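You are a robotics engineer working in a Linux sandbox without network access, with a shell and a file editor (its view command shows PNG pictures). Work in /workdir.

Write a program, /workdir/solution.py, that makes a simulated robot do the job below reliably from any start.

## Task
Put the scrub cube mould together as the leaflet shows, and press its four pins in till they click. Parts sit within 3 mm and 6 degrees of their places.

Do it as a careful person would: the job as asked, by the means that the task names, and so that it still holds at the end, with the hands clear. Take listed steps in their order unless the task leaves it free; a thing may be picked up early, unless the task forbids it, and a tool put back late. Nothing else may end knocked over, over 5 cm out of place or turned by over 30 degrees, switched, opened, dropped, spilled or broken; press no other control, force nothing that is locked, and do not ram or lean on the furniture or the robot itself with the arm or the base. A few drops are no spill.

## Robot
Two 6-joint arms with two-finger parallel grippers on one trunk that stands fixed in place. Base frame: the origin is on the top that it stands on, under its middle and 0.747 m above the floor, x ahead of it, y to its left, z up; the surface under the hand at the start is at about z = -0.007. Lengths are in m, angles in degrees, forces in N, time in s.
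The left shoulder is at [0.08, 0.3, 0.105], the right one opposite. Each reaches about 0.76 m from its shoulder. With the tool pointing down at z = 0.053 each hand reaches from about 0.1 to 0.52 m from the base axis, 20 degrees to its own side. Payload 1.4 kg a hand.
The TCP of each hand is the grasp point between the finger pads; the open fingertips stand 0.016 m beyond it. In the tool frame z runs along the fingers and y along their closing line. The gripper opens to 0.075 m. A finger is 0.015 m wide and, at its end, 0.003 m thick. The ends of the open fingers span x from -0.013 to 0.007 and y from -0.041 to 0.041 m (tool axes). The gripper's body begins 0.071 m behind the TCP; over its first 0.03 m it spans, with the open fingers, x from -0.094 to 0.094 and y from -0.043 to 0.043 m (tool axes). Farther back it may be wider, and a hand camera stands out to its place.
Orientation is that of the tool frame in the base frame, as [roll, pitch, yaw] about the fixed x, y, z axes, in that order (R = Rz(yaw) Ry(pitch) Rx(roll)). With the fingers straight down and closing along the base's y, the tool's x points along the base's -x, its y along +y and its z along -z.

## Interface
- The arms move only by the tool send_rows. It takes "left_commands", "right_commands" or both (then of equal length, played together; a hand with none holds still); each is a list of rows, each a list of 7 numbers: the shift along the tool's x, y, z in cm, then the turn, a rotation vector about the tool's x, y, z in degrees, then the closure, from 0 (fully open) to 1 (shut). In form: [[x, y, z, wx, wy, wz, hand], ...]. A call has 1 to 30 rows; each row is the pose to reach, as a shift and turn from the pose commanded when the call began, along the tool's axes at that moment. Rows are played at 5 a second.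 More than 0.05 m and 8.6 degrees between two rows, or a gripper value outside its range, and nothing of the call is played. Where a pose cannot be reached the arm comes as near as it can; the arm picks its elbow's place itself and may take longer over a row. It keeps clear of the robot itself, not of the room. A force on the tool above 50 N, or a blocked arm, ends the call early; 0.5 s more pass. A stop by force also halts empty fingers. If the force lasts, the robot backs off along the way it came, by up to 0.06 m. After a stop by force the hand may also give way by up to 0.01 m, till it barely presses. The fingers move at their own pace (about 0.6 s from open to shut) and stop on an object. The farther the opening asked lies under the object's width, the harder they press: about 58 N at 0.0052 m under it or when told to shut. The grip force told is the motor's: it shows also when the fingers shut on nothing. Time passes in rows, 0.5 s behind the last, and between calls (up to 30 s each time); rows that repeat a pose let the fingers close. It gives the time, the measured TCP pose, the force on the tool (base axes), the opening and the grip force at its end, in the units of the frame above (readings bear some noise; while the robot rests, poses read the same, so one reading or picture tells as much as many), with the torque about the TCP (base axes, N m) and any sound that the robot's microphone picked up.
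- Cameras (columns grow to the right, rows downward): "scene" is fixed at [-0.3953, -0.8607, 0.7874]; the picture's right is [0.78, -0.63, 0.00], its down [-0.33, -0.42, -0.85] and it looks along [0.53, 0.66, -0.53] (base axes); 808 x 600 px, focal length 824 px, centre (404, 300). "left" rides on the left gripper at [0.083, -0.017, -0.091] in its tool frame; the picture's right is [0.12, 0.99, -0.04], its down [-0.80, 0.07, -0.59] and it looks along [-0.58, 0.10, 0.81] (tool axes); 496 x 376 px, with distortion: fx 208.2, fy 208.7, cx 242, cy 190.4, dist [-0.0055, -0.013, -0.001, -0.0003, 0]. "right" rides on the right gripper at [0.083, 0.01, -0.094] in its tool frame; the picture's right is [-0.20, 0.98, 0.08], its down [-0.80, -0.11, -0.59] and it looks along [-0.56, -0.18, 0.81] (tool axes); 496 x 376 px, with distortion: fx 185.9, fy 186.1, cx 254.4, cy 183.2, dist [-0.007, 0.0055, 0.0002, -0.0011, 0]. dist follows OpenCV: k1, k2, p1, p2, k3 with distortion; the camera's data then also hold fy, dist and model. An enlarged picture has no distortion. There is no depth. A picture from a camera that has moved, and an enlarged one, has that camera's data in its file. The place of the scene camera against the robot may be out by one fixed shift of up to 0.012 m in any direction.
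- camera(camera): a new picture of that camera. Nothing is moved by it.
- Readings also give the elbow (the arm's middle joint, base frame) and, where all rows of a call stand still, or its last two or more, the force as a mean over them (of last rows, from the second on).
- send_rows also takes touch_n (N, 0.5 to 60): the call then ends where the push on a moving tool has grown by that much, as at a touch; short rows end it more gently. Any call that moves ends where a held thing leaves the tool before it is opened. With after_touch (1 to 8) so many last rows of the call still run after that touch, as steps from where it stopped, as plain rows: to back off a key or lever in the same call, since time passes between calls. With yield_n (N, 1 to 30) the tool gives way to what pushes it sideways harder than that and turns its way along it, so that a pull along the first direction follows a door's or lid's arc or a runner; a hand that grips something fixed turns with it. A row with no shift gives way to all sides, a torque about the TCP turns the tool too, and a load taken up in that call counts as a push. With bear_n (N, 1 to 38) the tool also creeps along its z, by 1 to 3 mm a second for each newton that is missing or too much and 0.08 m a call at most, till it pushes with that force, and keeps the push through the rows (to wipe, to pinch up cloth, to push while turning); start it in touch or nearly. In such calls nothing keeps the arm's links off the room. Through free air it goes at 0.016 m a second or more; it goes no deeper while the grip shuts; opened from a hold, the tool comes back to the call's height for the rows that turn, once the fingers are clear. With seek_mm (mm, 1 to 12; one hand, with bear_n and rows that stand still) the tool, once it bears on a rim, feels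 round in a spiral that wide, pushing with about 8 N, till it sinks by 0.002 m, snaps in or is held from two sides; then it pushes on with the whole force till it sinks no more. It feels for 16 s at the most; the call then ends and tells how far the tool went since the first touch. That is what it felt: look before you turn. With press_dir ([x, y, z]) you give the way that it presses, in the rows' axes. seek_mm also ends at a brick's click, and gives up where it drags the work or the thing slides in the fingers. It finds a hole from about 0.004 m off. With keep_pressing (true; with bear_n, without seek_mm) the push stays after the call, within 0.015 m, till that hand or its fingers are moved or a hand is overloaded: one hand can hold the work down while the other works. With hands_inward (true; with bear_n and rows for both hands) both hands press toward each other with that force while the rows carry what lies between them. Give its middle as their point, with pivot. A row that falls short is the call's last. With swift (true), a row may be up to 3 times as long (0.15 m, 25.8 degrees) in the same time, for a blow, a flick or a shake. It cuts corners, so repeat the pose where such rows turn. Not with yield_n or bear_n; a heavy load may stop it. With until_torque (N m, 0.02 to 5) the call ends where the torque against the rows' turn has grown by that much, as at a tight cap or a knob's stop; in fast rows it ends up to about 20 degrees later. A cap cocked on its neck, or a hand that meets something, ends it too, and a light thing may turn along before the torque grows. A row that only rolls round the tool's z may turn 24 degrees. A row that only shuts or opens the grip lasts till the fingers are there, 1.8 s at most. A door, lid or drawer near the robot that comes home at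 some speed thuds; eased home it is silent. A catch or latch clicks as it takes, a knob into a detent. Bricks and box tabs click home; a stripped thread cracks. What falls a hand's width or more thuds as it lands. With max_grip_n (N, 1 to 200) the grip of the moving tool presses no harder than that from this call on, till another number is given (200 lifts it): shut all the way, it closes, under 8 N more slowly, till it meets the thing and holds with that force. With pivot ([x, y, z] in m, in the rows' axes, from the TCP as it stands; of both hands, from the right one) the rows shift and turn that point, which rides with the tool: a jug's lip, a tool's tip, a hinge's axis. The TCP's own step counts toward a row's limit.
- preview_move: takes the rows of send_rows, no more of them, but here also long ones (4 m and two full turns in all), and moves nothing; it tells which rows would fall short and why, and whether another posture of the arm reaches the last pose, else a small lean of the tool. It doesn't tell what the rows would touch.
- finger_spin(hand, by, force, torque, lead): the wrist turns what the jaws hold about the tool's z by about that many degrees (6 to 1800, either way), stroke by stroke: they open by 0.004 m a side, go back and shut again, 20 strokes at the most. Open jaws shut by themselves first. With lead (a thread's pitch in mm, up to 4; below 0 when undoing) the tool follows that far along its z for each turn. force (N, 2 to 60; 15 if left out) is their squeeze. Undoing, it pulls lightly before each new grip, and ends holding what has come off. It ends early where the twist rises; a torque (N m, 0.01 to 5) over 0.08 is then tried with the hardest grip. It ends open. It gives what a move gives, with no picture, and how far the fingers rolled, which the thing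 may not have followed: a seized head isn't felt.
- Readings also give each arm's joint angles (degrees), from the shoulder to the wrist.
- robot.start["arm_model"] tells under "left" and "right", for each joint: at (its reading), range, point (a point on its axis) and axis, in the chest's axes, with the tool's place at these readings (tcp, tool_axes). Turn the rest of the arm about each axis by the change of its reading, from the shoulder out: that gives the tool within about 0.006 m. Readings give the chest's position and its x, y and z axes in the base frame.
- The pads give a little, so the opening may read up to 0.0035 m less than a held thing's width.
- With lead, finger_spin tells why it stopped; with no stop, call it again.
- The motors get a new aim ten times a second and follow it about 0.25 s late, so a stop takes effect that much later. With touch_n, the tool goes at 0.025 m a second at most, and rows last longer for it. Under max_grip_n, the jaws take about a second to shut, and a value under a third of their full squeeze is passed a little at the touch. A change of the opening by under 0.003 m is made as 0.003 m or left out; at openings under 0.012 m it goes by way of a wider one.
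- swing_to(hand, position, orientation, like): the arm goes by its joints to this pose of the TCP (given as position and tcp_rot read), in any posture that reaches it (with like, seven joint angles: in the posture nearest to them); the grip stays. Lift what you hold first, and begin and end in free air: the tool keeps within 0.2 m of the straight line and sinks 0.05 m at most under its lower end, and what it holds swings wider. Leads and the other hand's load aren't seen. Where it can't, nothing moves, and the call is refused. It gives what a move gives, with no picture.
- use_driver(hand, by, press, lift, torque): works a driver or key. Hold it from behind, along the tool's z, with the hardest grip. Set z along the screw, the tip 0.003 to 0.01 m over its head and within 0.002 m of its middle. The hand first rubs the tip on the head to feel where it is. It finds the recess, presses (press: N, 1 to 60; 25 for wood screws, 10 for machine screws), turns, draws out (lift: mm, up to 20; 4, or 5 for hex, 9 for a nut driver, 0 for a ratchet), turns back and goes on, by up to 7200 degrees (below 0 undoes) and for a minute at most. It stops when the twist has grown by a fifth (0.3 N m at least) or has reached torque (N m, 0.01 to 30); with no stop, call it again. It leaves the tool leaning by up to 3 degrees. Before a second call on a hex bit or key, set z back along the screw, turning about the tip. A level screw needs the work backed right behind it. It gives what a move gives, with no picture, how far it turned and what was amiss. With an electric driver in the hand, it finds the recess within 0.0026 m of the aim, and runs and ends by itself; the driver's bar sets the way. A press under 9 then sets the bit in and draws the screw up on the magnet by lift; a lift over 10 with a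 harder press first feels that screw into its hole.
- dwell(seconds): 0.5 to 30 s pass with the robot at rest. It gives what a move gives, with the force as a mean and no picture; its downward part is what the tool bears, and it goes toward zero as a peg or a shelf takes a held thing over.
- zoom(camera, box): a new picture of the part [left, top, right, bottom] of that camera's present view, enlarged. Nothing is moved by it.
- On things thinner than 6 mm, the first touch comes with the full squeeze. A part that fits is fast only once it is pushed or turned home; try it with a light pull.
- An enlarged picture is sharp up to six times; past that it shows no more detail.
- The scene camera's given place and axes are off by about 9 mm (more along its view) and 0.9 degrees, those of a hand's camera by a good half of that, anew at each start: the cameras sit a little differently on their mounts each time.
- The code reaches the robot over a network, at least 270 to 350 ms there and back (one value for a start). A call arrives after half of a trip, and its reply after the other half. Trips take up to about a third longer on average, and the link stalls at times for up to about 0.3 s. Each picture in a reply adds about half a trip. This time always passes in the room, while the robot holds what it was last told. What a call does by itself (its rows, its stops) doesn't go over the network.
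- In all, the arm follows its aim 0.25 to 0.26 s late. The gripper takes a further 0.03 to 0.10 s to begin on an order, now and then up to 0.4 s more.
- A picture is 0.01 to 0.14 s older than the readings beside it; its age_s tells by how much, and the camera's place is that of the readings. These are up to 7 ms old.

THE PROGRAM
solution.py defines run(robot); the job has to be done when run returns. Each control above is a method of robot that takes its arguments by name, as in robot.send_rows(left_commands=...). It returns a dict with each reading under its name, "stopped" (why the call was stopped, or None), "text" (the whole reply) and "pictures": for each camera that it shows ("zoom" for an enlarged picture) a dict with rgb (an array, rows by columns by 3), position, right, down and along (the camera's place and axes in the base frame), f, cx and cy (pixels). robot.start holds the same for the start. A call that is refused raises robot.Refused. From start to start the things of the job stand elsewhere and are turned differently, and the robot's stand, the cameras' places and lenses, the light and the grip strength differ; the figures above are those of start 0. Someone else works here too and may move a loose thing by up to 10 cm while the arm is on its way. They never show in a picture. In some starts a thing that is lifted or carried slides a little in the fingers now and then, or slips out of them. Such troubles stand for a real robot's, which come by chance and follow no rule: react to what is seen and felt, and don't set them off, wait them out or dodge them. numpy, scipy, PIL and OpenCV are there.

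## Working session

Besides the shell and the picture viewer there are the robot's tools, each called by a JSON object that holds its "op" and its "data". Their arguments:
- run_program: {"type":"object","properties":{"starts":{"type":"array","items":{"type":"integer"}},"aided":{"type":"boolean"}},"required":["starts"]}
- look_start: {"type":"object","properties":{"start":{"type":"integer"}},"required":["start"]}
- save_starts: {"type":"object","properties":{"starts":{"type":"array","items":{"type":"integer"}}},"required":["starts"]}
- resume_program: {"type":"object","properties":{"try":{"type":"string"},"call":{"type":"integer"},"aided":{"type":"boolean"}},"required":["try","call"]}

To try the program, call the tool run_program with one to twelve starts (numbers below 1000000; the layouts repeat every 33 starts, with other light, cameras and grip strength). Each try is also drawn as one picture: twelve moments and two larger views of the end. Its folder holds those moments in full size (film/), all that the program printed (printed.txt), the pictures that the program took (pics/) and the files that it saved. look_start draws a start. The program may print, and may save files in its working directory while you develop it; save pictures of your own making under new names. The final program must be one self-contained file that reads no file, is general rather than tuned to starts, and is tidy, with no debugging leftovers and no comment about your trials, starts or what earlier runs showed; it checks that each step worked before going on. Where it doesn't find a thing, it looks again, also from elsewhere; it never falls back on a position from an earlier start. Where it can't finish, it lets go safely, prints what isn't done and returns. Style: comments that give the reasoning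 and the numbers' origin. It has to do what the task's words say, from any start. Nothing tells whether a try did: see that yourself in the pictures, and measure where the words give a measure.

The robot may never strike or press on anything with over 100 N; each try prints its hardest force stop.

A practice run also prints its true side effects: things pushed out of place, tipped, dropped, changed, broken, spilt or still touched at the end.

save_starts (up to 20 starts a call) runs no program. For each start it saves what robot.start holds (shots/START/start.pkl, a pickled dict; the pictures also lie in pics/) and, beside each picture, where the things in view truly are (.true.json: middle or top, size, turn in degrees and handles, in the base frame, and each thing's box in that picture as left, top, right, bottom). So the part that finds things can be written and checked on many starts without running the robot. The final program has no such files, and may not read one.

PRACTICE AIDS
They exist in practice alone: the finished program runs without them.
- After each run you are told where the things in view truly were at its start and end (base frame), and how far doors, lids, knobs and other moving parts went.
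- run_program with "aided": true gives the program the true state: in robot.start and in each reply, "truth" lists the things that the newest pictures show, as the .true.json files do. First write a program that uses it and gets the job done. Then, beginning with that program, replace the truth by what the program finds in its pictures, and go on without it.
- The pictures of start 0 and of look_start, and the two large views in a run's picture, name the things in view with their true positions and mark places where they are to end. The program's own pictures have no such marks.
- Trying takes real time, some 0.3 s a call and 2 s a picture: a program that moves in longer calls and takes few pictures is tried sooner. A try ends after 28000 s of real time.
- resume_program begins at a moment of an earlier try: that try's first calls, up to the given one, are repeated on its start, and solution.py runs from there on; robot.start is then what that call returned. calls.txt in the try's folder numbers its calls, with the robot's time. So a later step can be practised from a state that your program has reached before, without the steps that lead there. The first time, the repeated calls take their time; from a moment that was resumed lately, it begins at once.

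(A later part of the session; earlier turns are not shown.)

```bash
cd /workdir && cat src/d_arm.py src/e_room.py
```

```text
# ---------------------------------------------------------------- the arms

# From arm_model, with the upper arm upright, the forearm level and the tool down: for each joint the step from the
# joint before, its axis, and its reading in that posture. The seven readings include one of a joint that isn't there.
JOINTS = [0, 1, 3, 4, 5, 6]
SHOULDER_REACH, UPPER_ARM, FOREARM, WRIST_DROP = 0.02, 0.264, (0.245, 0.060), 0.074
LINKS = [(shift(), Z), (shift(x=SHOULDER_REACH), Y), (shift(z=UPPER_ARM), Y), (shift(FOREARM[0], 0, FOREARM[1]), Y),
         (shift(z=-WRIST_DROP), X), (shift(), Z)]
UPRIGHT = np.array([0, 0, 90, 90, 90, 0]) * DEG
WRIST_TO_TOOL = shift(-0.044, 0, -0.1663) @ turn(Y, math.pi)
FULL_OPENING = 0.075
FINGERTIP = 0.016
TIPS = (0, 0, FINGERTIP)
# The links' weights (link, centre, kg) are estimates; how far each joint sags beyond its reading for each N m of
# their torque was fitted to hand-camera pictures of the base.
WEIGHTS = [(1, (0, 0, 0.132), 1.2), (2, (0.122, 0, 0.03), 0.9), (3, (0.04, 0, -0.074), 0.45), (4, (0, 0, -0.035), 0.35),
           (5, (0, 0, -0.086), 0.6)]
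SAG = np.array([0, 0.08, 0.08, 0.38, 0.8, 0]) * DEG
STIFFNESS = np.array([80, 80, 80, 10, 10, 10])  # N m for each radian that a joint lags its command, measured by pressing


class Arm:
    """One arm. Poses given to it and told by it are true ones, as far as its calibration knows."""

    def __init__(self, robot, hand):
        self.robot, self.hand = robot, hand
        start, side = robot.start, 1 if hand == "left" else -1
        model = start["arm_model"][hand]
        self.senses = np.array([-side, 1, 1, 1, side, side])
        self.limits = np.array(model["range"])[JOINTS] * DEG
        self.shoulder = shift(model["point"][0][X], model["point"][0][Y], start["chest position"][Z])
        self.foot = self.shoulder  # stays put when the arm is restood
        self.joint_errors, self.mount_error, self.foot_error = np.zeros(6), np.eye(4), np.eye(4)
        self.calibrated, self.gains = False, np.ones(3)
        self.opening, self.held, self.hold = FULL_OPENING, None, None  # hold: the held part's pose in the tool
        self.partner, self.anchored, self.heard_click = None, False, False
        self.failures = []  # the tool's poses at which work on the present part has failed
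        self.read(start)
        self.lens = self.full_view = Picture(start["pictures"][hand])
        self.told_mount = inv(self.reading) @ self.lens.pose
        self.command = self.first_reading = self.reading

    def links(self, joints):
        """The frames of the six links and of the tool."""
        angles, frames = (joints - UPRIGHT) * self.senses, [self.shoulder]
        for i, (step, axis) in enumerate(LINKS):
            frames.append(frames[-1] @ step @ turn(axis, angles[..., i]))
        return frames[1:] + [frames[-1] @ WRIST_TO_TOOL]

    def pose_at(self, joints):
        return self.links(joints)[-1]

    def joints_for(self, pose):
        """The one posture, elbow up, that the joints' ranges may allow; NaN where the arm is too short."""
        wrist = inv(self.shoulder) @ pose @ inv(WRIST_TO_TOOL)
        heading = np.arctan2(wrist[..., Y, 3], wrist[..., X, 3])
        w = turn(Z, -heading) @ wrist
        pitch, roll = np.arctan2(w[..., 0, 2], w[..., 2, 2]), -np.arcsin(np.clip(w[..., 1, 2], -1, 1))
        spin = np.arctan2(w[..., 1, 0], w[..., 1, 1])
        out, up = w[..., X, 3] - SHOULDER_REACH + WRIST_DROP * np.sin(pitch), w[..., Z, 3] + WRIST_DROP * np.cos(pitch)
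        span = np.hypot(out, up)
        cosine = (UPPER_ARM ** 2 + span ** 2 - norm(FOREARM) ** 2) / (2 * UPPER_ARM * span)
        upper = np.arctan2(out, up) - np.where(np.abs(cosine) < 1, np.arccos(np.clip(cosine, -1, 1)), np.nan)
        fore = math.atan2(FOREARM[1], FOREARM[0]) - np.arctan2(up - UPPER_ARM * np.cos(upper), out - UPPER_ARM * np.sin(upper))
        return np.stack([heading, upper, fore - upper, pitch - fore, roll, spin], -1) * self.senses + UPRIGHT

    def true_links(self, joints):
        """The frames of the links as they run from the arm's true foot to the tool."""
        posture = self.joints_for(self.foot_error @ self.pose_at(joints))
        return inv(self.foot_error) @ np.array(self.links(np.where(np.isnan(posture), joints, posture)))

    def wrist_reach(self, joints):
        """How far the wrist is from the shoulder's upright axis. Close to it, the readings are out by over a centimetre."""
        return norm(self.links(joints)[4][..., :2, 3] - self.shoulder[:2, 3])

    def slack(self, joints):
        """How far a true posture is from the nearest end of a joint's range."""
        read = joints - self.joint_errors
        return np.nan_to_num(np.minimum(read - self.limits[:, 0], self.limits[:, 1] - read).min(-1), nan=-1.0)

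    def torques(self, joints, loads):
        """The torques about the joints from forces on the links, each given as (link, point in it, force)."""
        links, torques = self.links(joints), np.zeros(6)
        origins = np.array([link[:3, 3] for link in links[:6]])
        axes = np.array([link[:3, axis] for link, (_, axis) in zip(links, LINKS)]) * self.senses[:, None]
        for link, point, force in loads:
            torques += (np.cross(apply(links[link], point) - origins, force) * axes).sum(1) * (np.arange(6) <= link)
        return torques

    def sag(self, joints):
        return SAG * self.torques(joints, [(link, centre, (0, 0, -9.81 * mass)) for link, centre, mass in WEIGHTS])

    def joints_by(self, reading):
        read = self.joints_for(reading)
        return read + self.joint_errors + self.sag(read)

    @property
    def joints(self):
        return self.joints_by(self.reading)

    @property
    def pose(self):
        return self.pose_at(self.joints)

    @property
    def mount(self):
        return self.told_mount @ self.mount_error

    def reading_for(self, joints):
        read = joints - self.joint_errors
        return self.pose_at(read - self.sag(read))

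    def read(self, reply):
        axes = Rotation.from_euler("xyz", reply[self.hand + "_tcp_rot"], degrees=True).as_matrix()
        self.reading = self.foot_error @ frame(axes, reply[self.hand + "_position"])
        self.width, self.force = reply[self.hand + "_gripper_width"], np.array(reply[self.hand + "_force"])
        self.heard_click |= any(word in str(reply.get("heard")) for word in ("click", "snap"))
        self.reply = reply

    def anchor(self):
        """Rows count from the commanded pose, which isn't told, at the start or after a stop; this sets it."""
        reading, told = self.reading, inv(self.foot_error) @ self.reading
        angles = Rotation.from_matrix(told[:3, :3]).as_euler("xyz", degrees=True)
        # Close to the robot itself this is refused; the reading at the stop has to do till the arm is in the open again.
        with contextlib.suppress(self.robot.Refused):
            self.read(self.robot.swing_to(hand=self.hand, position=told[:3, 3].tolist(), orientation=angles.tolist()))
            self.command, self.anchored = reading, True

    def restand(self, change):
        """Allow for readings that are all out by this much, as if the whole arm stood elsewhere."""
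        self.foot_error, self.shoulder, self.reading, self.command = (
            change @ pose for pose in (self.foot_error, self.shoulder, self.reading, self.command))

    def play(self, commands, **options):
        """Send these commanded poses as rows."""
        if not self.anchored:
            self.anchor()
        # A way that begins where the tool is may begin more than a row's length from where it was told to be.
        commands = [*straight(self.command, commands[0], 0.04, 8 * DEG), *commands[1:]]
        # Twenty rows turn by less than half a turn, so their rotation vectors don't wrap round.
        for first in range(0, len(commands), 20):
            part = np.array(commands[first:first + 20])
            steps = twist(inv(self.command) @ part)
            rows = np.c_[steps[:, :3] * 100, steps[:, 3:] / DEG, np.full(len(part), 1 - self.opening / FULL_OPENING)]
            self.read(self.robot.send_rows(**{self.hand + "_commands": rows.tolist()}, **options))
            self.command = part[-1]
            if self.reply["stopped"] or "out of reach" in self.reply["text"]:
                dbg("STOP", self.reply["stopped"], [l for l in self.reply["text"].split("\n") if not l.startswith(("left_", "right_", "chest", "time"))])
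                for arm in (self, self.partner):
                    arm.command, arm.anchored = arm.reading, False
                raise Setback(f"the {self.hand} arm was stopped: {self.reply['stopped'] or 'out of reach'}")

    def steps(self, start, end, length=0.03, angle=7 * DEG):
        """Postures on the joints' straight way, with the tool moving no farther than this between them."""
        poses = self.pose_at(np.linspace(start, end, 11))
        moves = twist(inv(poses[:-1]) @ poses[1:])
        count = math.ceil(10 * max(norm(moves[:, :3]).max() / length, norm(moves[:, 3:]).max() / angle) + 1e-6)
        return np.linspace(start, end, count + 1)[1:]

    def follow(self, postures):
        way = np.concatenate([self.steps(a, b) for a, b in zip([self.joints] + postures, postures)])
        self.play([self.reading_for(joints) for joints in (*way, way[-1], way[-1])])
        # After a long turn the wrist may still be on its way.
        for _ in range(3):
            if norm(gap(self.reading, self.command)[3:]) > 1.7 * DEG:
                self.play([self.command] * 2)

    def slide(self, goal, step=0.01):
        """Go straight to a nearby pose."""
        postures = self.joints_for(straight(self.pose, goal, step, 5 * DEG))
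        if self.slack(postures).min() < 0:
            raise Setback(f"the {self.hand} arm doesn't reach")
        self.play([self.reading_for(joints) for joints in postures])

    def nudge(self, goal):
        """Make up for the millimetres by which friction keeps the tool from its command."""
        # Correcting it all, or the least tilt, would only make the sticking joints hunt.
        way = gap(self.pose, goal)
        way[3:5] *= np.abs(way[3:5]) > 0.6 * DEG
        self.play([nudged(self.command, 0.8 * way)])

    def sink(self, goal, beyond, up=(0, 0, 1)):
        """Lower the command slowly to this far under the goal's height, keeping the side steps that nudges have added."""
        depth = self.command[Z, 3] - self.reading[Z, 3] + self.pose[Z, 3] - goal[Z, 3] + beyond
        self.play(straight(self.command, shift(*np.multiply(up, -depth / up[Z])) @ self.command, 0.003, DEG))

    def push(self, command, forces, point=TIPS):
        """Command the soft joints so far beyond this pose that this point of the tool presses down with each force in turn."""
        joints = self.joints_for(command)
        lead = self.torques(joints, [(6, point, (0, 0, -1))]) / STIFFNESS
        self.play(self.pose_at(np.clip(joints + np.outer(forces, lead), *(self.limits + (DEG, -DEG)).T)))

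    def relax(self):
        """Stop pressing on anything."""
        self.play(straight(self.command, self.reading, 0.012, 4 * DEG))

    def tips_under(self, force):
        """Where the fingertips are while they press down with this force, under which the joints give unread."""
        return apply(self.pose_at(self.joints + SAG * self.torques(self.joints, [(6, TIPS, (0, 0, force))])), TIPS)

    def set_opening(self, opening, force=200):
        self.opening = opening
        self.play([self.command] * 3, max_grip_n=force)

    def grip(self, width, softly):
        """Whether the fingers shut on something this wide; if not, they open again."""
        opening = self.opening
        with contextlib.suppress(Setback):
            if softly:
                self.set_opening(0.0, force=3)
            self.set_opening(0.0)
            dbg("gripped", self.width / MM)
            # The pads give by about a millimetre.
            if abs(self.width + MM - width) < 1.5 * MM + 0.05 * width:
                return True
        self.set_opening(opening)
        return False

    def would_see(self, joints, points):
        """Which of the points the camera shows well in each posture."""
        in_camera = apply(inv(self.pose_at(joints) @ self.mount), points)
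        return self.full_view.shows(self.full_view.pixels(in_camera), 12) & (norm(in_camera) < SIGHT)

    def look(self, around=None):
        """A picture without distortion; enlarged to show little more than these points, if any are given."""
        size = self.lens.size
        low, high = np.zeros(2), size
        if around is not None:
            uv = self.lens.pixels(apply(inv(self.pose @ self.mount), around))
            part = size * np.clip(((np.ptp(uv, axis=0) + 30) / size).max(), 1 / 5, 1)
            low = np.clip((uv.min(0) + uv.max(0) - part) / 2, 0, size - part)
            high = low + part
        reply = self.robot.zoom(camera=self.hand, box=[int(v) for v in (*low, *high)])
        picture = Picture(reply["pictures"]["zoom"], self.gains)
        self.reading = self.foot_error @ picture.pose @ inv(self.told_mount)
        picture.pose = self.pose @ self.mount
        for piece in gripper_pieces(self.width):
            if around is not None and self.held is not None:
                # Of what lies between the fingers, only their fronts hide anything.
                picture.hide(apply(inv(self.mount), piece[piece[:, X] > 0]), 0.5 * MM)
            else:
                picture.hide(apply(inv(self.mount), piece), 1.5 * MM if self.calibrated else 6 * MM)
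        if around is None:
            self.full_view = picture
        keep("pic", pose=picture.pose, gains=self.gains, mount=self.mount, width=self.width, hand=self.hand, hidden=np.packbits(picture.hidden))
        return picture


def finger_section(z):
    """A finger at this z of the tool, measured on pictures (mm): its front, its back and its thickness."""
    return 7.0, np.interp(z, (-63, -52, -10, 16), (-88, -88, -27, -4)), np.interp(z, (-63, -53, -11, 16), (24, 24, 7.7, 3))


def gripper_pieces(width):
    """The corners of convex pieces that make up what the hand's camera sees of its gripper."""
    pieces = [grid((-92, 11), (-50, 50), (-88, -58)).T * MM]
    for side, ends in itertools.product((-1, 1), ((16, -11), (-11, -53, -63))):
        pieces.append(np.array([(x, side * (width / 2 / MM + y), z) for z in ends for x in finger_section(z)[:2]
                                for y in (0, finger_section(z)[2] + 1)]) * MM)
    return pieces


# ---------------------------------------------------------------- keeping clear

FAR = 0.03  # clearances beyond this aren't told apart
SLACK = 2 * DEG  # kept from the joints' ends, for corrections
# Spheres round the arm's links (link, x, y, z, radius), from pictures of the robot and from where preview_move has
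# the hand meet the arm. The first five make up the upper arm.
LINK_SPHERES = [(1, 0, 0, 0, 0.045), *[(1, 0, 0, z, 0.033) for z in (0.05, 0.1, 0.15, 0.2)], (2, 0.17, 0, 0.06, 0.04),
                (3, 0, 0, 0, 0.048), (3, 0.068, 0, -0.074, 0.042), (4, 0, 0, 0, 0.04), (5, 0, 0, -0.055, 0.036)]
FOOT = ((-0.04, -0.11, -0.2), (0.04, 0.11, -0.04))  # an arm's foot, about its shoulder
TURRET = ((-0.055, -0.055, -0.2), (0.055, 0.055, 0.06))  # what turns on the foot
BOOM = ((-0.055, -0.065, -0.04), (0.055, 0.065, 0.3))  # what the other arm is kept out of round an upper arm
# Boxes (pose, low corner, high corner) that hold the room's fittings however the robot stands: the post between the
# arms, whatever is behind the robot, and the leaflet with the things beside it.
FIXTURES = [(shift(), (-0.3, -0.055, -0.1), (0.055, 0.055, 1.0)), (shift(), (-1, -1, -0.1), (-0.22, 1, 1.0)),
            (shift(x=0.47) @ turn(Y, 25 * DEG), (0, -1, -0.1), (0.5, 1, 0.6))]
# The higher table on the left, in the frame of the left tray, which stands much alike in the room wherever the robot
# does. Till that tray has been found, the nearest place is assumed for the table.
SIDE_TABLE = ((-1, -1, -0.1), (-0.235, -0.165, 0.18))
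NEAREST_TRAY = shift(0.335, 0.26) @ turn(Z, -90 * DEG)


def gripper_spheres(arm, width):
    """Spheres (x, y, z, radius) that fill the fingers, the gripper's body and the camera, in the tool's frame."""
    spheres = [(x, y, -77, 17) for x in (-78, -54, -30, -6) for y in (-28, 0, 28)]
    for side, z in itertools.product((-1, 1), (15, 12, 9, 6, 3, 0, -4, -8, -13, -19, -27, -37, -50)):
        front, back, thickness = finger_section(z)
        r = thickness / 2
        spheres += [(x, side * (width / 2 / MM + r), z, r)
                    for x in np.linspace(back + r, front - r, 1 + math.ceil((front - back - 2 * r) / max(4.5, 2.5 * r)))]
    camera = arm.mount[:3, 3] / MM
    spheres += [(*(camera - 8 * arm.mount[:3, Z]), 23), (50, camera[Y] / 2, -112, 18), (15, 0, -112, 18)]
    spheres = np.array(spheres) * MM
    # The fingertips are steered to their place; the rest is the less sure the farther it lies, by the tool's tilt of 2 degrees.
    spheres[:, 3] += 0.04 * norm(spheres[:, :3] - TIPS)
    return spheres


def arm_spheres(arm, links, width, load):
    """Centres (posture, sphere, xyz) and radii of the spheres round the arm and its load, the arm's own first."""
    at_tool = np.r_[gripper_spheres(arm, width), load]
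    centres = [apply(links[sphere[0]], [sphere[1:4]]) for sphere in LINK_SPHERES] + [apply(links[-1], at_tool[:, :3])]
    return np.concatenate(centres, 1), np.r_[[sphere[4] for sphere in LINK_SPHERES], at_tool[:, 3]]


def rooms_round(centres, radii, boxes):
    """For each box and each row of spheres, the least distance between them."""
    radii = np.broadcast_to(radii, centres.shape[:-1])
    lows, highs = (np.moveaxis(centres, -1, 0) + side * (radii + FAR) for side in (-1, 1))
    lowest, highest, rooms = np.stack(lows.min(-1), -1), np.stack(highs.max(-1), -1), []
    for pose, low, high in boxes:
        # To save time, only what comes near the box is measured.
        corners = apply(pose, grid(*zip(low, high)).T)
        rows = np.all((lowest < corners.max(0)) & (highest > corners.min(0)), -1)
        near = np.nonzero(rows[..., None] & (lows[Z] < corners[:, Z].max()))
        local = apply(inv(pose), centres[near])
        beyond = np.maximum(low - local, local - high)
        rooms.append(np.full(rows.shape, FAR))
        np.minimum.at(rooms[-1], near[:-1], norm(np.maximum(beyond, 0)) + np.minimum(np.max([*beyond.T], 0), 0) - radii[near])
    return rooms


def room_for_hand(arm, poses, width, boxes):
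    spheres = gripper_spheres(arm, width)
    return np.min(rooms_round(apply(poses, spheres[:, :3]), spheres[:, 3], boxes), 0)


def clearances(arm, joints, width, boxes, load=np.zeros((0, 4))):
    """For each posture, how near the arm, from its forearm on, and its load come to each piece of its rest and to each box."""
    rooms = [arm.wrist_reach(joints) - 0.04]
    # The robot refuses a posture in which the arm would meet itself by its readings, whatever the truth.
    as_read = arm.links(joints - arm.joint_errors), [(arm.shoulder, *FOOT)], 3 * MM
    for links, obstacles, margin in as_read, (arm.true_links(joints), boxes, 0):
        centres, radii = arm_spheres(arm, links, width, load)
        rooms += [(norm(centres[:, 5:] - centres[:, k, None]) - radii[5:]).min(1) - radii[k] - margin for k in range(5)]
        rooms += rooms_round(centres[:, 5:], radii[5:], obstacles)
    return np.transpose(rooms)


def load_of(arm):
    return np.zeros((0, 4)) if arm.held is None else np.pad(apply(arm.hold, arm.held.points[::4]), ((0, 0), (0, 1)))


def route(arm, goal, boxes):
    """The corners of a clear way to the goal posture: the straight one, else the shortest of many detours."""
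    if arm.slack(goal) < 0:
        raise Setback(f"the {arm.hand} arm doesn't reach")
    start, load = arm.joints, load_of(arm)
    ends = clearances(arm, np.array([start, goal]), arm.width, boxes, load)
    random = np.random.default_rng(0)
    ways = [[goal]]
    for size in np.linspace(4, 45, 400) * DEG:
        aside = size * random.normal(size=6) * (0.5, 1, 1, 1, 0.5, 0.5)
        first, last = np.sort(random.uniform(-0.3, 1.3, 2)).clip(0, 1)
        corners = [start + share * (goal - start) + aside for share in (first, last)]
        ways.append([*np.clip(corners, *(arm.limits + (SLACK, -SLACK)).T + arm.joint_errors), goal])
    for wanted, growth in ((0.02, 0.2), (0.008, 0.05)):
        for way in ways:
            postures = np.concatenate([arm.steps(a, b, 0.008, 3 * DEG) for a, b in zip([start] + way, way)])
            # From whatever is nearer than wanted at an end of the way, the arm has to draw away as it goes.
            gone = 0.008 * growth * np.arange(len(postures))[:, None]
            needed = np.minimum(wanted, np.minimum(ends[0] + gone, ends[1] + gone[::-1]) - 2 * MM)
            if all(np.all(clearances(arm, postures[part], arm.width, boxes, load) > needed[part])
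                   for part in (slice(0, None, 5), slice(None))):
                return way
    raise Setback(f"no clear way for the {arm.hand} arm")


def pointing_down(heading, lean=0.0, roll=0.0):
    """The tool's axes with its camera's side toward the heading; a lean swings the fingertips to that side."""
    return turn(Z, heading) @ turn(X, math.pi + roll) @ turn(Y, lean)


def viewpoints(arm, target, distances, boxes):
    """Clear postures that show the target, and the sight line from each."""
    heading, lean, roll, distance = grid(np.arange(0, 360, 15) * DEG, np.arange(-20, 51, 14) * DEG,
                                         np.arange(-28, 29, 14) * DEG, distances)
    postures, sights = np.zeros((0, 6)), np.zeros((0, 3))
    # In the tool's frame: beyond the fingertips is best; near the arm's own foot, beside or between them must do.
    for k, sight in enumerate(unit([(-0.27, 0, 1), (-0.47, 0, 1), (-0.5, 0.5, 1), (-0.5, -0.5, 1), (-1.0, 0, 1)])):
        if k >= 2 and len(postures) >= 20:
            break
        poses = shift(*target) @ pointing_down(heading, lean, roll) @ frame(origin=-arm.mount[:3, 3] - np.outer(distance, sight))
        joints, lines = arm.joints_for(poses), poses[:, :3, :3] @ sight
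        good = np.flatnonzero((arm.slack(joints) > 2 * SLACK) & (lines[:, Z] < -0.7))
        good = good[clearances(arm, joints[good], arm.width, boxes, load_of(arm)).min(1) > 0.02]
        postures, sights = np.r_[postures, joints[good]], np.r_[sights, lines[good]]
    if not len(postures):
        raise Setback(f"the {arm.hand} camera can't be brought to look there")
    return postures, sights
```

```bash
cd /workdir && cat src/f_find.py src/h_plan.py
```

```text
# ---------------------------------------------------------------- finding things

def base_guesses(picture, shape, height):
    """Poses at which the picture shows something like the base: a white square with four dark grooves."""
    pitch = 4 * MM
    white = picture.strength("white", 1.0)
    white = np.clip(white / np.percentile(white, 97), 0.5, 1)

    def respond(flat):
        flat, scores = np.nan_to_num(flat, nan=0.75), []
        for size in (0.9, 1.0, 1.1):
            x, y = np.abs(np.meshgrid(*[np.arange(-35, 36) * pitch / shape.unit / size] * 2))
            beyond = np.maximum(x - BASE_HALF[0], y - BASE_HALF[1])
            grooves = (x < GROOVE_HALF_LENGTH) & np.any([np.abs(y - middle) < 5 for middle, _ in GROOVES], 0)
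            top, border = (beyond < 0) & ~grooves, (beyond > 0) & (beyond < 14)
            pattern = 2 * top / top.sum() - border / border.sum() - grooves / grooves.sum()
            scores.append(cv2.filter2D(flat, -1, pattern.astype(np.float32), borderType=cv2.BORDER_REPLICATE))
        return np.max(scores, 0)

    return [pose for _, pose in sweep(picture, white, height, pitch, np.arange(-180, 0, 4) * DEG, respond, 0.1, 3)]


def find_base(picture, shape, height):
    """The pose of the bare base, wherever the picture shows it, or None."""
    for guess in base_guesses(picture, shape, height):
        pose, share = fit([picture], [(shape, np.eye(4))], guess, (10, 10, 30, 4, 4, 4), 14)
        pose, share = fit([picture], [(shape, np.eye(4))], pose, (10, 10, 30, 4, 4, 4), 7)
        if share > 0.82:
            return pose
    return None


def find_fingertips(arm, pictures):
    """Where the point between the open fingertips lies in the hand's camera."""
    # The fingers stay dark while what lies behind them changes from picture to picture.
    picture = copy.copy(pictures[0])
    picture.rgb, picture.maps = np.max([other.rgb for other in pictures], 0), {}
    picture.pose, picture.hidden = arm.told_mount, 0 * picture.hidden
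    guesses = shift(*grid(*[(-0.01, 0, 0.01)] * 3))
    pose, share = best_fit([picture], fingertips_shape(arm.width), guesses, (6, 6, 6, 0.01, 0.01, 0.01), 10)
    dbg("tips", pose[:3, 3] / MM, share)
    return apply(inv(arm.told_mount) @ pose, TIPS) if share > 0.75 else None


def calibrate(arm, sightings, tips, base):
    """Fit the arm's joint and camera errors, the base's pose and the kit's scale to sightings of the base.

    A sighting is a read posture and the pose that a base of scale 1 has in the camera; base is a first guess.
    Gives the base, the scale and the worst miss in standard deviations.
    """
    postures, seen = (np.array(values) for values in zip(*sightings))
    postures = postures + [arm.sag(posture) for posture in postures]
    # How far each may be out: the base's x, y, z and yaw, the scale, the joints' zeros, the camera's seat.
    spreads = np.r_[0.05, 0.05, 0.01, 10 * DEG, 0.05, [0.8 * DEG] * 3, [2.5 * DEG] * 3, [5 * MM] * 3, [0.35 * DEG] * 3]

    def misses(x):
        x = x * spreads
        cameras = arm.pose_at(postures + x[5:11]) @ arm.told_mount @ motion(x[11:])
        found = cameras @ frame(seen[:, :3, :3], seen[:, :3, 3] * (1 + x[4]))
        base_misses = twist(inv(nudged(base, np.r_[x[:3], 0, 0, x[3]])) @ found) / np.repeat([0.8 * MM, 0.2 * DEG], 3)
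        tip_misses = (apply(arm.told_mount @ motion(x[11:]), tips) - TIPS) / (0.3 * MM)
        return np.r_[base_misses.ravel(), tip_misses]

    x = least_squares(lambda x: np.r_[misses(x), x], np.zeros(len(spreads)), loss="soft_l1", f_scale=2.0).x
    worst, x = np.abs(misses(x)).max(), x * spreads
    arm.joint_errors, arm.mount_error = x[5:11], motion(x[11:])
    return nudged(base, np.r_[x[:3], 0, 0, x[3]]), 1 + x[4], worst


def find_bars(picture, shape, height, width):
    """Where the picture shows a bar of the plate's colour and length, at this height and of this width at most."""
    pitch = 1.25 * MM
    aside, length = round((width / 2 + 4 * MM) / pitch), round(2 * shape.half_length / pitch)

    def respond(flat):
        # What faces up catches the most light: it has more of the colour than both its sides, by much more than the
        # tenth that the table's grain makes. What is hidden counts a little for it.
        ridge = (flat - np.maximum(np.roll(flat, aside, 0), np.roll(flat, -aside, 0))) / (flat + 15)
        return cv2.blur(np.nan_to_num(np.clip((ridge - 0.1) / 0.25, -0.3, 1), nan=0.2), (length, max(3, aside // 2)))

    return sweep(picture, picture.strength(shape.colour), height, pitch, np.arange(0, 180, 2) * DEG, respond, 0.5, 5)


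def has_colour(picture, shape, pose):
    """Whether a plate at this pose shows its colour. Against the brightness, plates have 0.23 or more of it, wood 0.14 at most."""
    uv = picture.project(apply(pose, grid(np.linspace(-1, 1, 40) * shape.half_length, [0], [shape.height - 2 * MM]).T))
    coloured = sample(picture.strength(shape.colour), uv) > 0.16 * (sample(picture.rgb, uv).max(-1) + 10)
    return coloured[picture.shows(uv)].sum() > 0.4 * picture.shows(uv).sum()


def find_plates(picture, shape, floor, others, least=0.5):
    """The plates of this kind that stand on a floor at this height, as (how well they were seen, part)."""
    found = []
    for score, top in find_bars(picture, shape, floor + shape.height, shape.thickness):
        guess = top @ shift(z=-shape.height)
        if norm(top[:3, 3] - picture.pose[:3, 3]) < SIGHT and not any(same_place(guess, part.pose) for _, part in found):
            pose, share = fit_standing(picture, shape, guess, [part for part in others if not same_place(guess, part.pose)])
            dbg("  plate", shape.name, pose[:3, 3] / MM, round(yaw_of(pose) / DEG, 1), "score %.2f share %.2f" % (score, share))
            if share > least and has_colour(picture, shape, pose):
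                found.append((score + share, Part(shape, pose)))
    return found


def beyond_ends(part, margin):
    """The two points that lie this far beyond the ends of a plate's top edge."""
    return apply(part.pose, grid(np.array([-1, 1]) * (part.shape.half_length + margin), [0], [part.shape.height]).T)


STANDING_DOUBTS = (8, 4, 1.5, 0.2, 0.2, 2)


def fit_standing(picture, shape, guess, others, doubt=5 * MM):
    """Fit an upright plate. Its long edges match wherever it is slid along itself, so several places are tried."""

    def evidence(result):
        # Edge points that are found speak for a place, those missed against it; where both ends are hidden, the guess decides.
        pose, share = result
        return (share - 0.5) * len(Outline(picture, shape, pose, others).uv) - norm(gap(guess, pose)[:3]) / doubt

    guesses = guess @ shift(x=np.arange(-24, 25, 8) * MM)
    return max((best_fit([picture], shape, [near], STANDING_DOUBTS, 6, others) for near in guesses), key=evidence)


def same_place(pose, other):
    """Whether two plates at these poses would stand in each other."""
    return np.all(np.abs(apply(inv(pose), other[:3, 3])[:2]) < (0.11, 0.009))


FALLEN_DOUBTS = (10, 10, 10, 12, 8, 8)


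def centred(shape):
    """A plate in the frame of its middle, about which a fit turns it best."""
    return Part(shape, shift(z=-shape.height / 2))


def is_new(picture, shape, middle, others):
    """Whether a plate with its middle at this pose is mostly in the picture, and is none of the others."""
    known = [apply(part.pose, (0, 0, shape.height / 2)) for part in others if part.shape is shape]
    # In full view, about half of a shape's edge points show.
    shown = len(Outline(picture, shape, middle @ centred(shape).pose, others).uv) / len(shape.points)
    return shown > 0.2 and all(norm(apply(inv(middle), point) * (0.25, 1, 1)) > 0.015 for point in known)


def fallen_guesses(picture, shape, height, others):
    """Likely poses, the best first, for the middle of a plate that lies in any way at about this height."""
    along, roll = grid(np.arange(-40, 41, 16) * MM, np.arange(0, 360, 45) * DEG)
    fits = []
    for _, bar in find_bars(picture, shape, height, 1.1 * shape.height):
        for step in np.outer((-0.025, 0, 0.025), unit(bar[:3, 3] - picture.pose[:3, 3])):
            guesses = frame(origin=step) @ bar @ shift(x=along) @ turn(X, roll)
            fits += [fit([picture], [centred(shape)], guess, FALLEN_DOUBTS, 10, others) for guess in guesses]
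    return [pose for pose, share in sorted(fits, key=lambda result: -result[1]) if share > 0.5 and is_new(picture, shape, pose, others)]


def find_fallen(pictures, shape, height, others):
    """The pose of such a plate, or None. One picture can't tell a tilt toward the camera from one away; two can."""
    members, best = [centred(shape)], (None, 0.6)
    for pose in itertools.chain(*(fallen_guesses(picture, shape, height, others)[:20] for picture in pictures)):
        pose, _ = fit(pictures, members, pose, FALLEN_DOUBTS, 8, others)
        alone = [fit([picture], members, pose, FALLEN_DOUBTS, 3, others)[0] for picture in pictures]
        point, miss, shifted = crossing(pictures, [picture.project(seen[:3, 3]) for picture, seen in zip(pictures, alone)])
        pose, share = fit(shifted, members, frame(pose[:3, :3], point), FALLEN_DOUBTS, 3, others)
        if miss < 4 * MM and all(is_new(picture, shape, pose, others) for picture in pictures):
            best = best_of([best, (pose @ members[0].pose, share)])
    dbg("  fallen", shape.name, "%.2f" % best[1], *(() if best[0] is None else (best[0][:3, 3] / MM, best[0][Z, :3])))
    return best[0]


def red_mask(picture):
    # Green and blue are under 0.4 of the red on a pin, be it crimson or orange, and over 0.65 on wood; this parts them at 0.5.
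    red = cv2.GaussianBlur(picture.rgb[..., 0], (0, 0), 1.0)
    return np.uint8((picture.strength("red", 1.0) > 5 + 0.29 * red) & (picture.hidden == 0))


def red_spots(picture):
    """The middles, in pixels, of the red patches that are large enough to be heads of pins."""
    _, _, stats, middles = cv2.connectedComponentsWithStats(red_mask(picture))
    return middles[1:][stats[1:, cv2.CC_STAT_AREA] > (0.007 / 0.35 * picture.f) ** 2]


def crossing(pictures, spots):
    """The point nearest to the sight lines through these pixels, by how much they miss it, and the pictures shifted
    so that they don't: two camera places disagree by a millimetre or two, which is many pixels when enlarged."""
    across = [np.eye(3) - np.outer(picture.ray(spot), picture.ray(spot)) for picture, spot in zip(pictures, spots)]
    point = np.linalg.solve(sum(across) + 1e-9 * np.eye(3), sum(a @ picture.pose[:3, 3] for a, picture in zip(across, pictures)))
    steps = [a @ (point - picture.pose[:3, 3]) for a, picture in zip(across, pictures)]
    pictures = [copy.copy(picture) for picture in pictures]
    for picture, step in zip(pictures, steps):
        picture.pose = frame(origin=step) @ picture.pose
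    return point, norm(steps).max(), pictures


PIN_DOUBTS = (3, 3, 3, 25, 25, 0.01)


def find_pins(pictures, shape, near, table, others):
    """The poses of the pin nearest to this point and of those that touch it, in two pictures from different sides."""
    crossings = [crossing(pictures, spots) for spots in itertools.product(*map(red_spots, pictures))]
    crossings = [(norm(point[:2] - near[:2]) + 3 * miss, point, shifted) for point, miss, shifted in crossings
                 if miss < 6 * MM and 0 < point[Z] - table < 0.08]
    if not crossings:
        return []
    _, point, pictures = min(crossings, key=lambda choice: choice[0])
    # Heads that touch make one red patch, so lying pins are also tried all round its middle.
    bearing, out, yaw, tilt = np.c_[[0, 0, 0, 0], grid([0], [0], range(0, 360, 60), [45]), grid([0], [0], range(0, 180, 30), [90]),
                                    grid(range(0, 360, 45), [0.013], range(0, 180, 30), [90])]
    guesses = frame(origin=point) @ turn(Z, bearing * DEG) @ shift(x=out) @ turn(Z, yaw * DEG) @ turn(Y, tilt * DEG)
    fits = [best_fit(pictures, shape, [guess], PIN_DOUBTS, 5, others) for guess in guesses]
    masks, pins = [red_mask(picture) for picture in pictures], []
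    for pose, share in sorted(fits, key=lambda result: -result[1]):
        core = apply(pose, grid((-4, 4), (-4, 4), range(-12, 13, 4)).T * shape.unit)
        red = np.mean([sample(mask, picture.project(core)) for mask, picture in zip(masks, pictures)])
        if share > 0.2 and red > (0.8 if pins else 0.5) and all(norm(pose[:3, 3] - pin[:3, 3]) > 0.9 * shape.thickness for pin in pins):
            pose, share = settle_pin(pictures, shape, pose, table, others)
            if share > 0.5:
                pins.append(pose)
    return pins


def settle_pin(pictures, shape, pose, table, others):
    """Refine a rough fit of a pin's head, and find out at which end the shaft is."""
    alone = [best_of(best_fit([picture], shape, [pose], PIN_DOUBTS, reach, others) for reach in (4, 1.5))[0] for picture in pictures]
    point, miss, pictures = crossing(pictures, [picture.project(seen[:3, 3]) for picture, seen in zip(pictures, alone)])
    pose, _ = best_fit(pictures, shape, [frame(pose[:3, :3], point)], PIN_DOUBTS, 3, others)
    ends = [best_fit(pictures, shape, [end], PIN_DOUBTS, 2, others) for end in (pose, pose @ turn(Y, math.pi))]
    evidence = [share + 0.3 * sum(shaft_contrast(picture, shape, end) for picture in pictures) for end, share in ends]
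    if abs(pose[Z, Z]) > 0.75:
        # A steep pin stands on its tip if its head is high enough for that.
        evidence = [end[Z, Z] * (pose[Z, 3] - table - 0.026) for end, _ in ends]
    pose, share = ends[np.argmax(evidence)]
    pose[Z, 3] = max(pose[Z, 3], table + 0.4 * shape.thickness)
    dbg("  pin", pose[:3, 3] / MM, pose[:3, Z], np.array([e[1] for e in ends]), np.array(evidence), "miss %.1f" % (miss / MM))
    return unspun(pose), share


def unspun(pose):
    """A pin's pose, turned about the pin's axis till its y is level."""
    x, y, z = pose[:3, Z]
    return frame(origin=pose[:3, 3]) @ turn(Z, math.atan2(y, x)) @ turn(Y, math.atan2(math.hypot(x, y), z))


def shaft_contrast(picture, shape, pose):
    """How clearly a grey rod stands out from both its sides where this pin's shaft should be."""
    line = apply(pose, np.outer(np.linspace(-21, -32, 8), (0, 0, shape.unit)))
    aside = unit(np.cross(pose[:3, Z], line[0] - picture.pose[:3, 3])) * shape.unit
    steps = np.add.outer((0, SHAFT_RADIUS + 1.5, -SHAFT_RADIUS - 1.5), np.arange(-2, 3))
    uv = picture.project(line + steps[..., None, None] * aside)
    middle, *sides = sample(cv2.GaussianBlur(picture.rgb, (0, 0), 1.2), uv)
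    grey = np.ptp(middle, axis=-1) < 0.35 * middle.max(-1)
    # Blue is the colour in which the shaft outshines both the wood and its own shadow on the tray.
    contrast = np.min([middle[..., 2] - side[..., 2] for side in sides], 0) / (middle[..., 2] + 10)
    return np.mean(np.maximum(contrast, 0) * grey * picture.shows(uv).all(0), -1).max()


# ---------------------------------------------------------------- choosing grips

LIFT = 0.05  # the straight way up from a grip or a seat: it takes a plate's foot above the others' tops
GAPE = 0.011  # by how much the open fingers are wider than the part
PINCH = shift(-1.5 * MM, 0, -10.5 * MM)  # a pin lies this near the fingers' ends, which keeps them off the table
# Merits are 0 at best; 1 is about the worth of a millimetre of room beside a finger.
DETOUR, LAST_RESORT = -2, -20


class Grips(NamedTuple):
    poses: np.ndarray  # of the tool, in the part's frame
    merits: np.ndarray
    width: float
    opening: float
    offset: np.ndarray = np.eye(4)  # of the open hand; the shutting fingers draw the part into line


class Move(NamedTuple):
    merit: float
    arm: Arm
    part: Part
    grip: np.ndarray
    kind: Grips  # None for a push
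    goal: np.ndarray


def likenesses(shape):
    """The turns about its z after which a part looks as before."""
    return turn(Z, np.arange(0, 360, 10 if shape.name == "pin" else 180) * DEG)


def setting_grips(shape):
    """The grips with which a part can be set in: the best are in its middle and from straight above."""
    if shape.name == "pin":
        along, lean = grid((0, 5 * shape.unit), np.r_[-70:-44:4, -40:41:10, 46:71:4] * DEG)
        poses = shift(z=along) @ pointing_down(0, lean) @ PINCH
    else:
        # Cross parts are held between the long plates, where the tapering fingers can't go as deep.
        depth = 0.023 if PLATES[shape.name][4] else 0.016
        along, lean = grid(np.arange(-60, 61, 4) * shape.unit, np.arange(-40, 41, 10) * DEG)
        poses = shift(along, 0, shape.height - depth) @ pointing_down(0, lean) @ shift(z=-FINGERTIP)
    return Grips(poses, -np.abs(along) / 0.02 - np.abs(lean) / (20 * DEG), shape.thickness, shape.thickness + GAPE)


def slanting(grip):
    """Whether a setting grip can take a lying pin: with less lean, the gripper's body would meet the table."""
    return grip[..., Z, Z] > -math.cos(49 * DEG)


def slanting_grips(shape):
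    grips = setting_grips(shape)
    return grips._replace(poses=grips.poses[slanting(grips.poses)], merits=grips.merits[slanting(grips.poses)])


def good_enough(shape, grip):
    """The merit above which no better grip is sought. A pin that is taken lying is easily laid elsewhere for one."""
    return LAST_RESORT / 2 if shape.name == "pin" and slanting(grip) else LAST_RESORT


def carrying_grips(shape):
    """The grips that only carry a lying pin: by its head or, where it lies against something, by its shaft or its ends."""
    along, lean, back = grid((0, -8, 8), np.r_[-135:-44:15, 45:136:15], (0, 2.5))
    head = Grips(shift(z=along * shape.unit) @ pointing_down(0, lean * DEG) @ PINCH @ shift(z=-back * MM),
                 -np.abs(along) / 10 - np.abs(np.abs(lean) - 90) / 20 - 1.5 * back, shape.thickness, shape.thickness + GAPE)
    # The fingers' slanting backs must lean away from the head.
    lean, width = np.r_[-140:-109:15, 60:136:15], 2 * SHAFT_RADIUS * shape.unit
    shaft = Grips(shift(z=-27 * shape.unit) @ pointing_down(0, lean * DEG) @ PINCH @ shift(z=-2 * MM),
                  -5 - np.abs(np.abs(lean) - 90) / 20, width, width + 0.009)
    top, tip, back = HEAD_HALF * shape.unit, PIN_TIP * shape.unit, shift(z=-2 * MM)
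    ends = Grips(shift(z=(top + tip) / 2) @ turn(X, np.array([-90, 90]) * DEG) @ PINCH @ back, np.full(2, -7.0), top - tip, top - tip + GAPE)
    return [head, shaft, ends,
            *(grips._replace(merits=grips.merits - 3, offset=shift(y=side * 3 * MM)) for grips in (head, shaft) for side in (-1, 1)),
            *(shaft._replace(merits=shaft.merits - 3, opening=0.024, offset=turn(Z, side * 30 * DEG)) for side in (-1, 1))]


def edge_grips(shape):
    """The grips across a lying plate, between its notches, with the fingertips about level with its lowest edge."""
    places = np.outer((-1, 1), (10, 28, 55, 70) if PLATES[shape.name][4] else (10, 28, 41, 54)).ravel()
    along, beyond, heading, lean, roll = grid(places, (-0.35 * shape.thickness / MM, 0, 3), (0, 180), range(-30, 31, 15), (-15, 0, 15))
    depth = (shape.thickness * np.cos(roll * DEG) + shape.height * np.sin(np.abs(roll) * DEG)) / 2 + beyond * MM
    poses = (shift(along * shape.unit, 0, shape.height / 2) @ turn(X, (90 + roll) * DEG) @ shift(z=-depth)
             @ pointing_down(heading * DEG, lean * DEG) @ shift(z=-FINGERTIP))
    merits = (beyond - 3) / 2 - np.abs(along) / 20 - np.abs(lean) / 10 - np.abs(roll) / 4
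    return Grips(poses, merits, shape.height, shape.height + GAPE)


def clear_of(arm, shape, edge_grip):
    """For each likeness of a plate and each setting grip, whether it is clear of another hand that has this grip."""
    grips, hand = setting_grips(shape), hulls_of([Part(hand_shape(), edge_grip)])
    return room_for_hand(arm, likenesses(shape)[:, None] @ grips.poses, grips.opening, hand) > 3 * MM


def way_up(poses):
    """The steepest way up on which the pads slide over what lies between them; straight back if they lie about level."""
    up = (0, 0, 1) - poses[..., :3, Y] * poses[..., Z, Y, None]
    return unit(np.where(up[..., Z:] > 0.15, up, -poses[..., :3, Z]))


def raised(poses, distance):
    return frame(origin=np.expand_dims(distance, -1) * way_up(poses)) @ poses


def shunned(arm, poses):
    """The merit that each tool pose loses for being near those at which the arm has failed."""
    apart = [inv(failure) @ poses for failure in arm.failures]
    return sum(12 * ((norm(a[..., :3, 3]) < 0.012) & (np.trace(a, 0, -2, -1) > 2 + 2 * math.cos(20 * DEG))) for a in apart)


def ease(arm, poses, opening, boxes, lift=LIFT):
    """For each tool pose, the merit of bringing the open hand straight down to it; -inf if that can't be done."""
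    low, high = arm.joints_for(poses), arm.joints_for(raised(poses, lift))
    slack, room = np.minimum(arm.slack(low), arm.slack(high)), np.full(poses.shape[:-2], FAR)
    askew = np.abs(poses[..., Z, Y])
    good = (slack > SLACK) & (askew < math.sin(52 * DEG)) & (poses[..., Z, Z] < -0.3)
    # Just above the grip, so that the nearness of the floor to the fingertips doesn't hide that of other things.
    for height, width in ((2.5 * MM, opening), (2.5 * MM, max(opening - GAPE, 0)), (lift / 4, opening), (lift, opening)):
        room[good] = np.minimum(room[good], clearances(arm, arm.joints_for(raised(poses[good], height)), width, boxes).min(1))
        good &= room > -4 * MM
    # Places are known only to some millimetres and the soft arms do no harm by a graze, so an overlap may be tried.
    cramp = np.interp(room / MM, (-4, -1, 1, 5), (2 * LAST_RESORT, LAST_RESORT, -4, 0))
    # An arm that is nearly stretched follows its commands badly.
    stretch = np.minimum(high[..., 2] / DEG - 50, 0) / 8
    return np.where(good, cramp + np.minimum(slack / DEG - 8, 0) / 3 + stretch - 5 * askew - shunned(arm, poses), -np.inf)


def easiest(arm, shape, poses, grips, opening, boxes):
    """For each grip, the best ease with a part at one of these poses or their likenesses, and that pose."""
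    poses = (np.array(poses)[:, None] @ likenesses(shape)).reshape(-1, 4, 4)
    eases = ease(arm, poses[:, None] @ grips, opening, boxes)
    return eases.max(0), poses[eases.argmax(0)]
```

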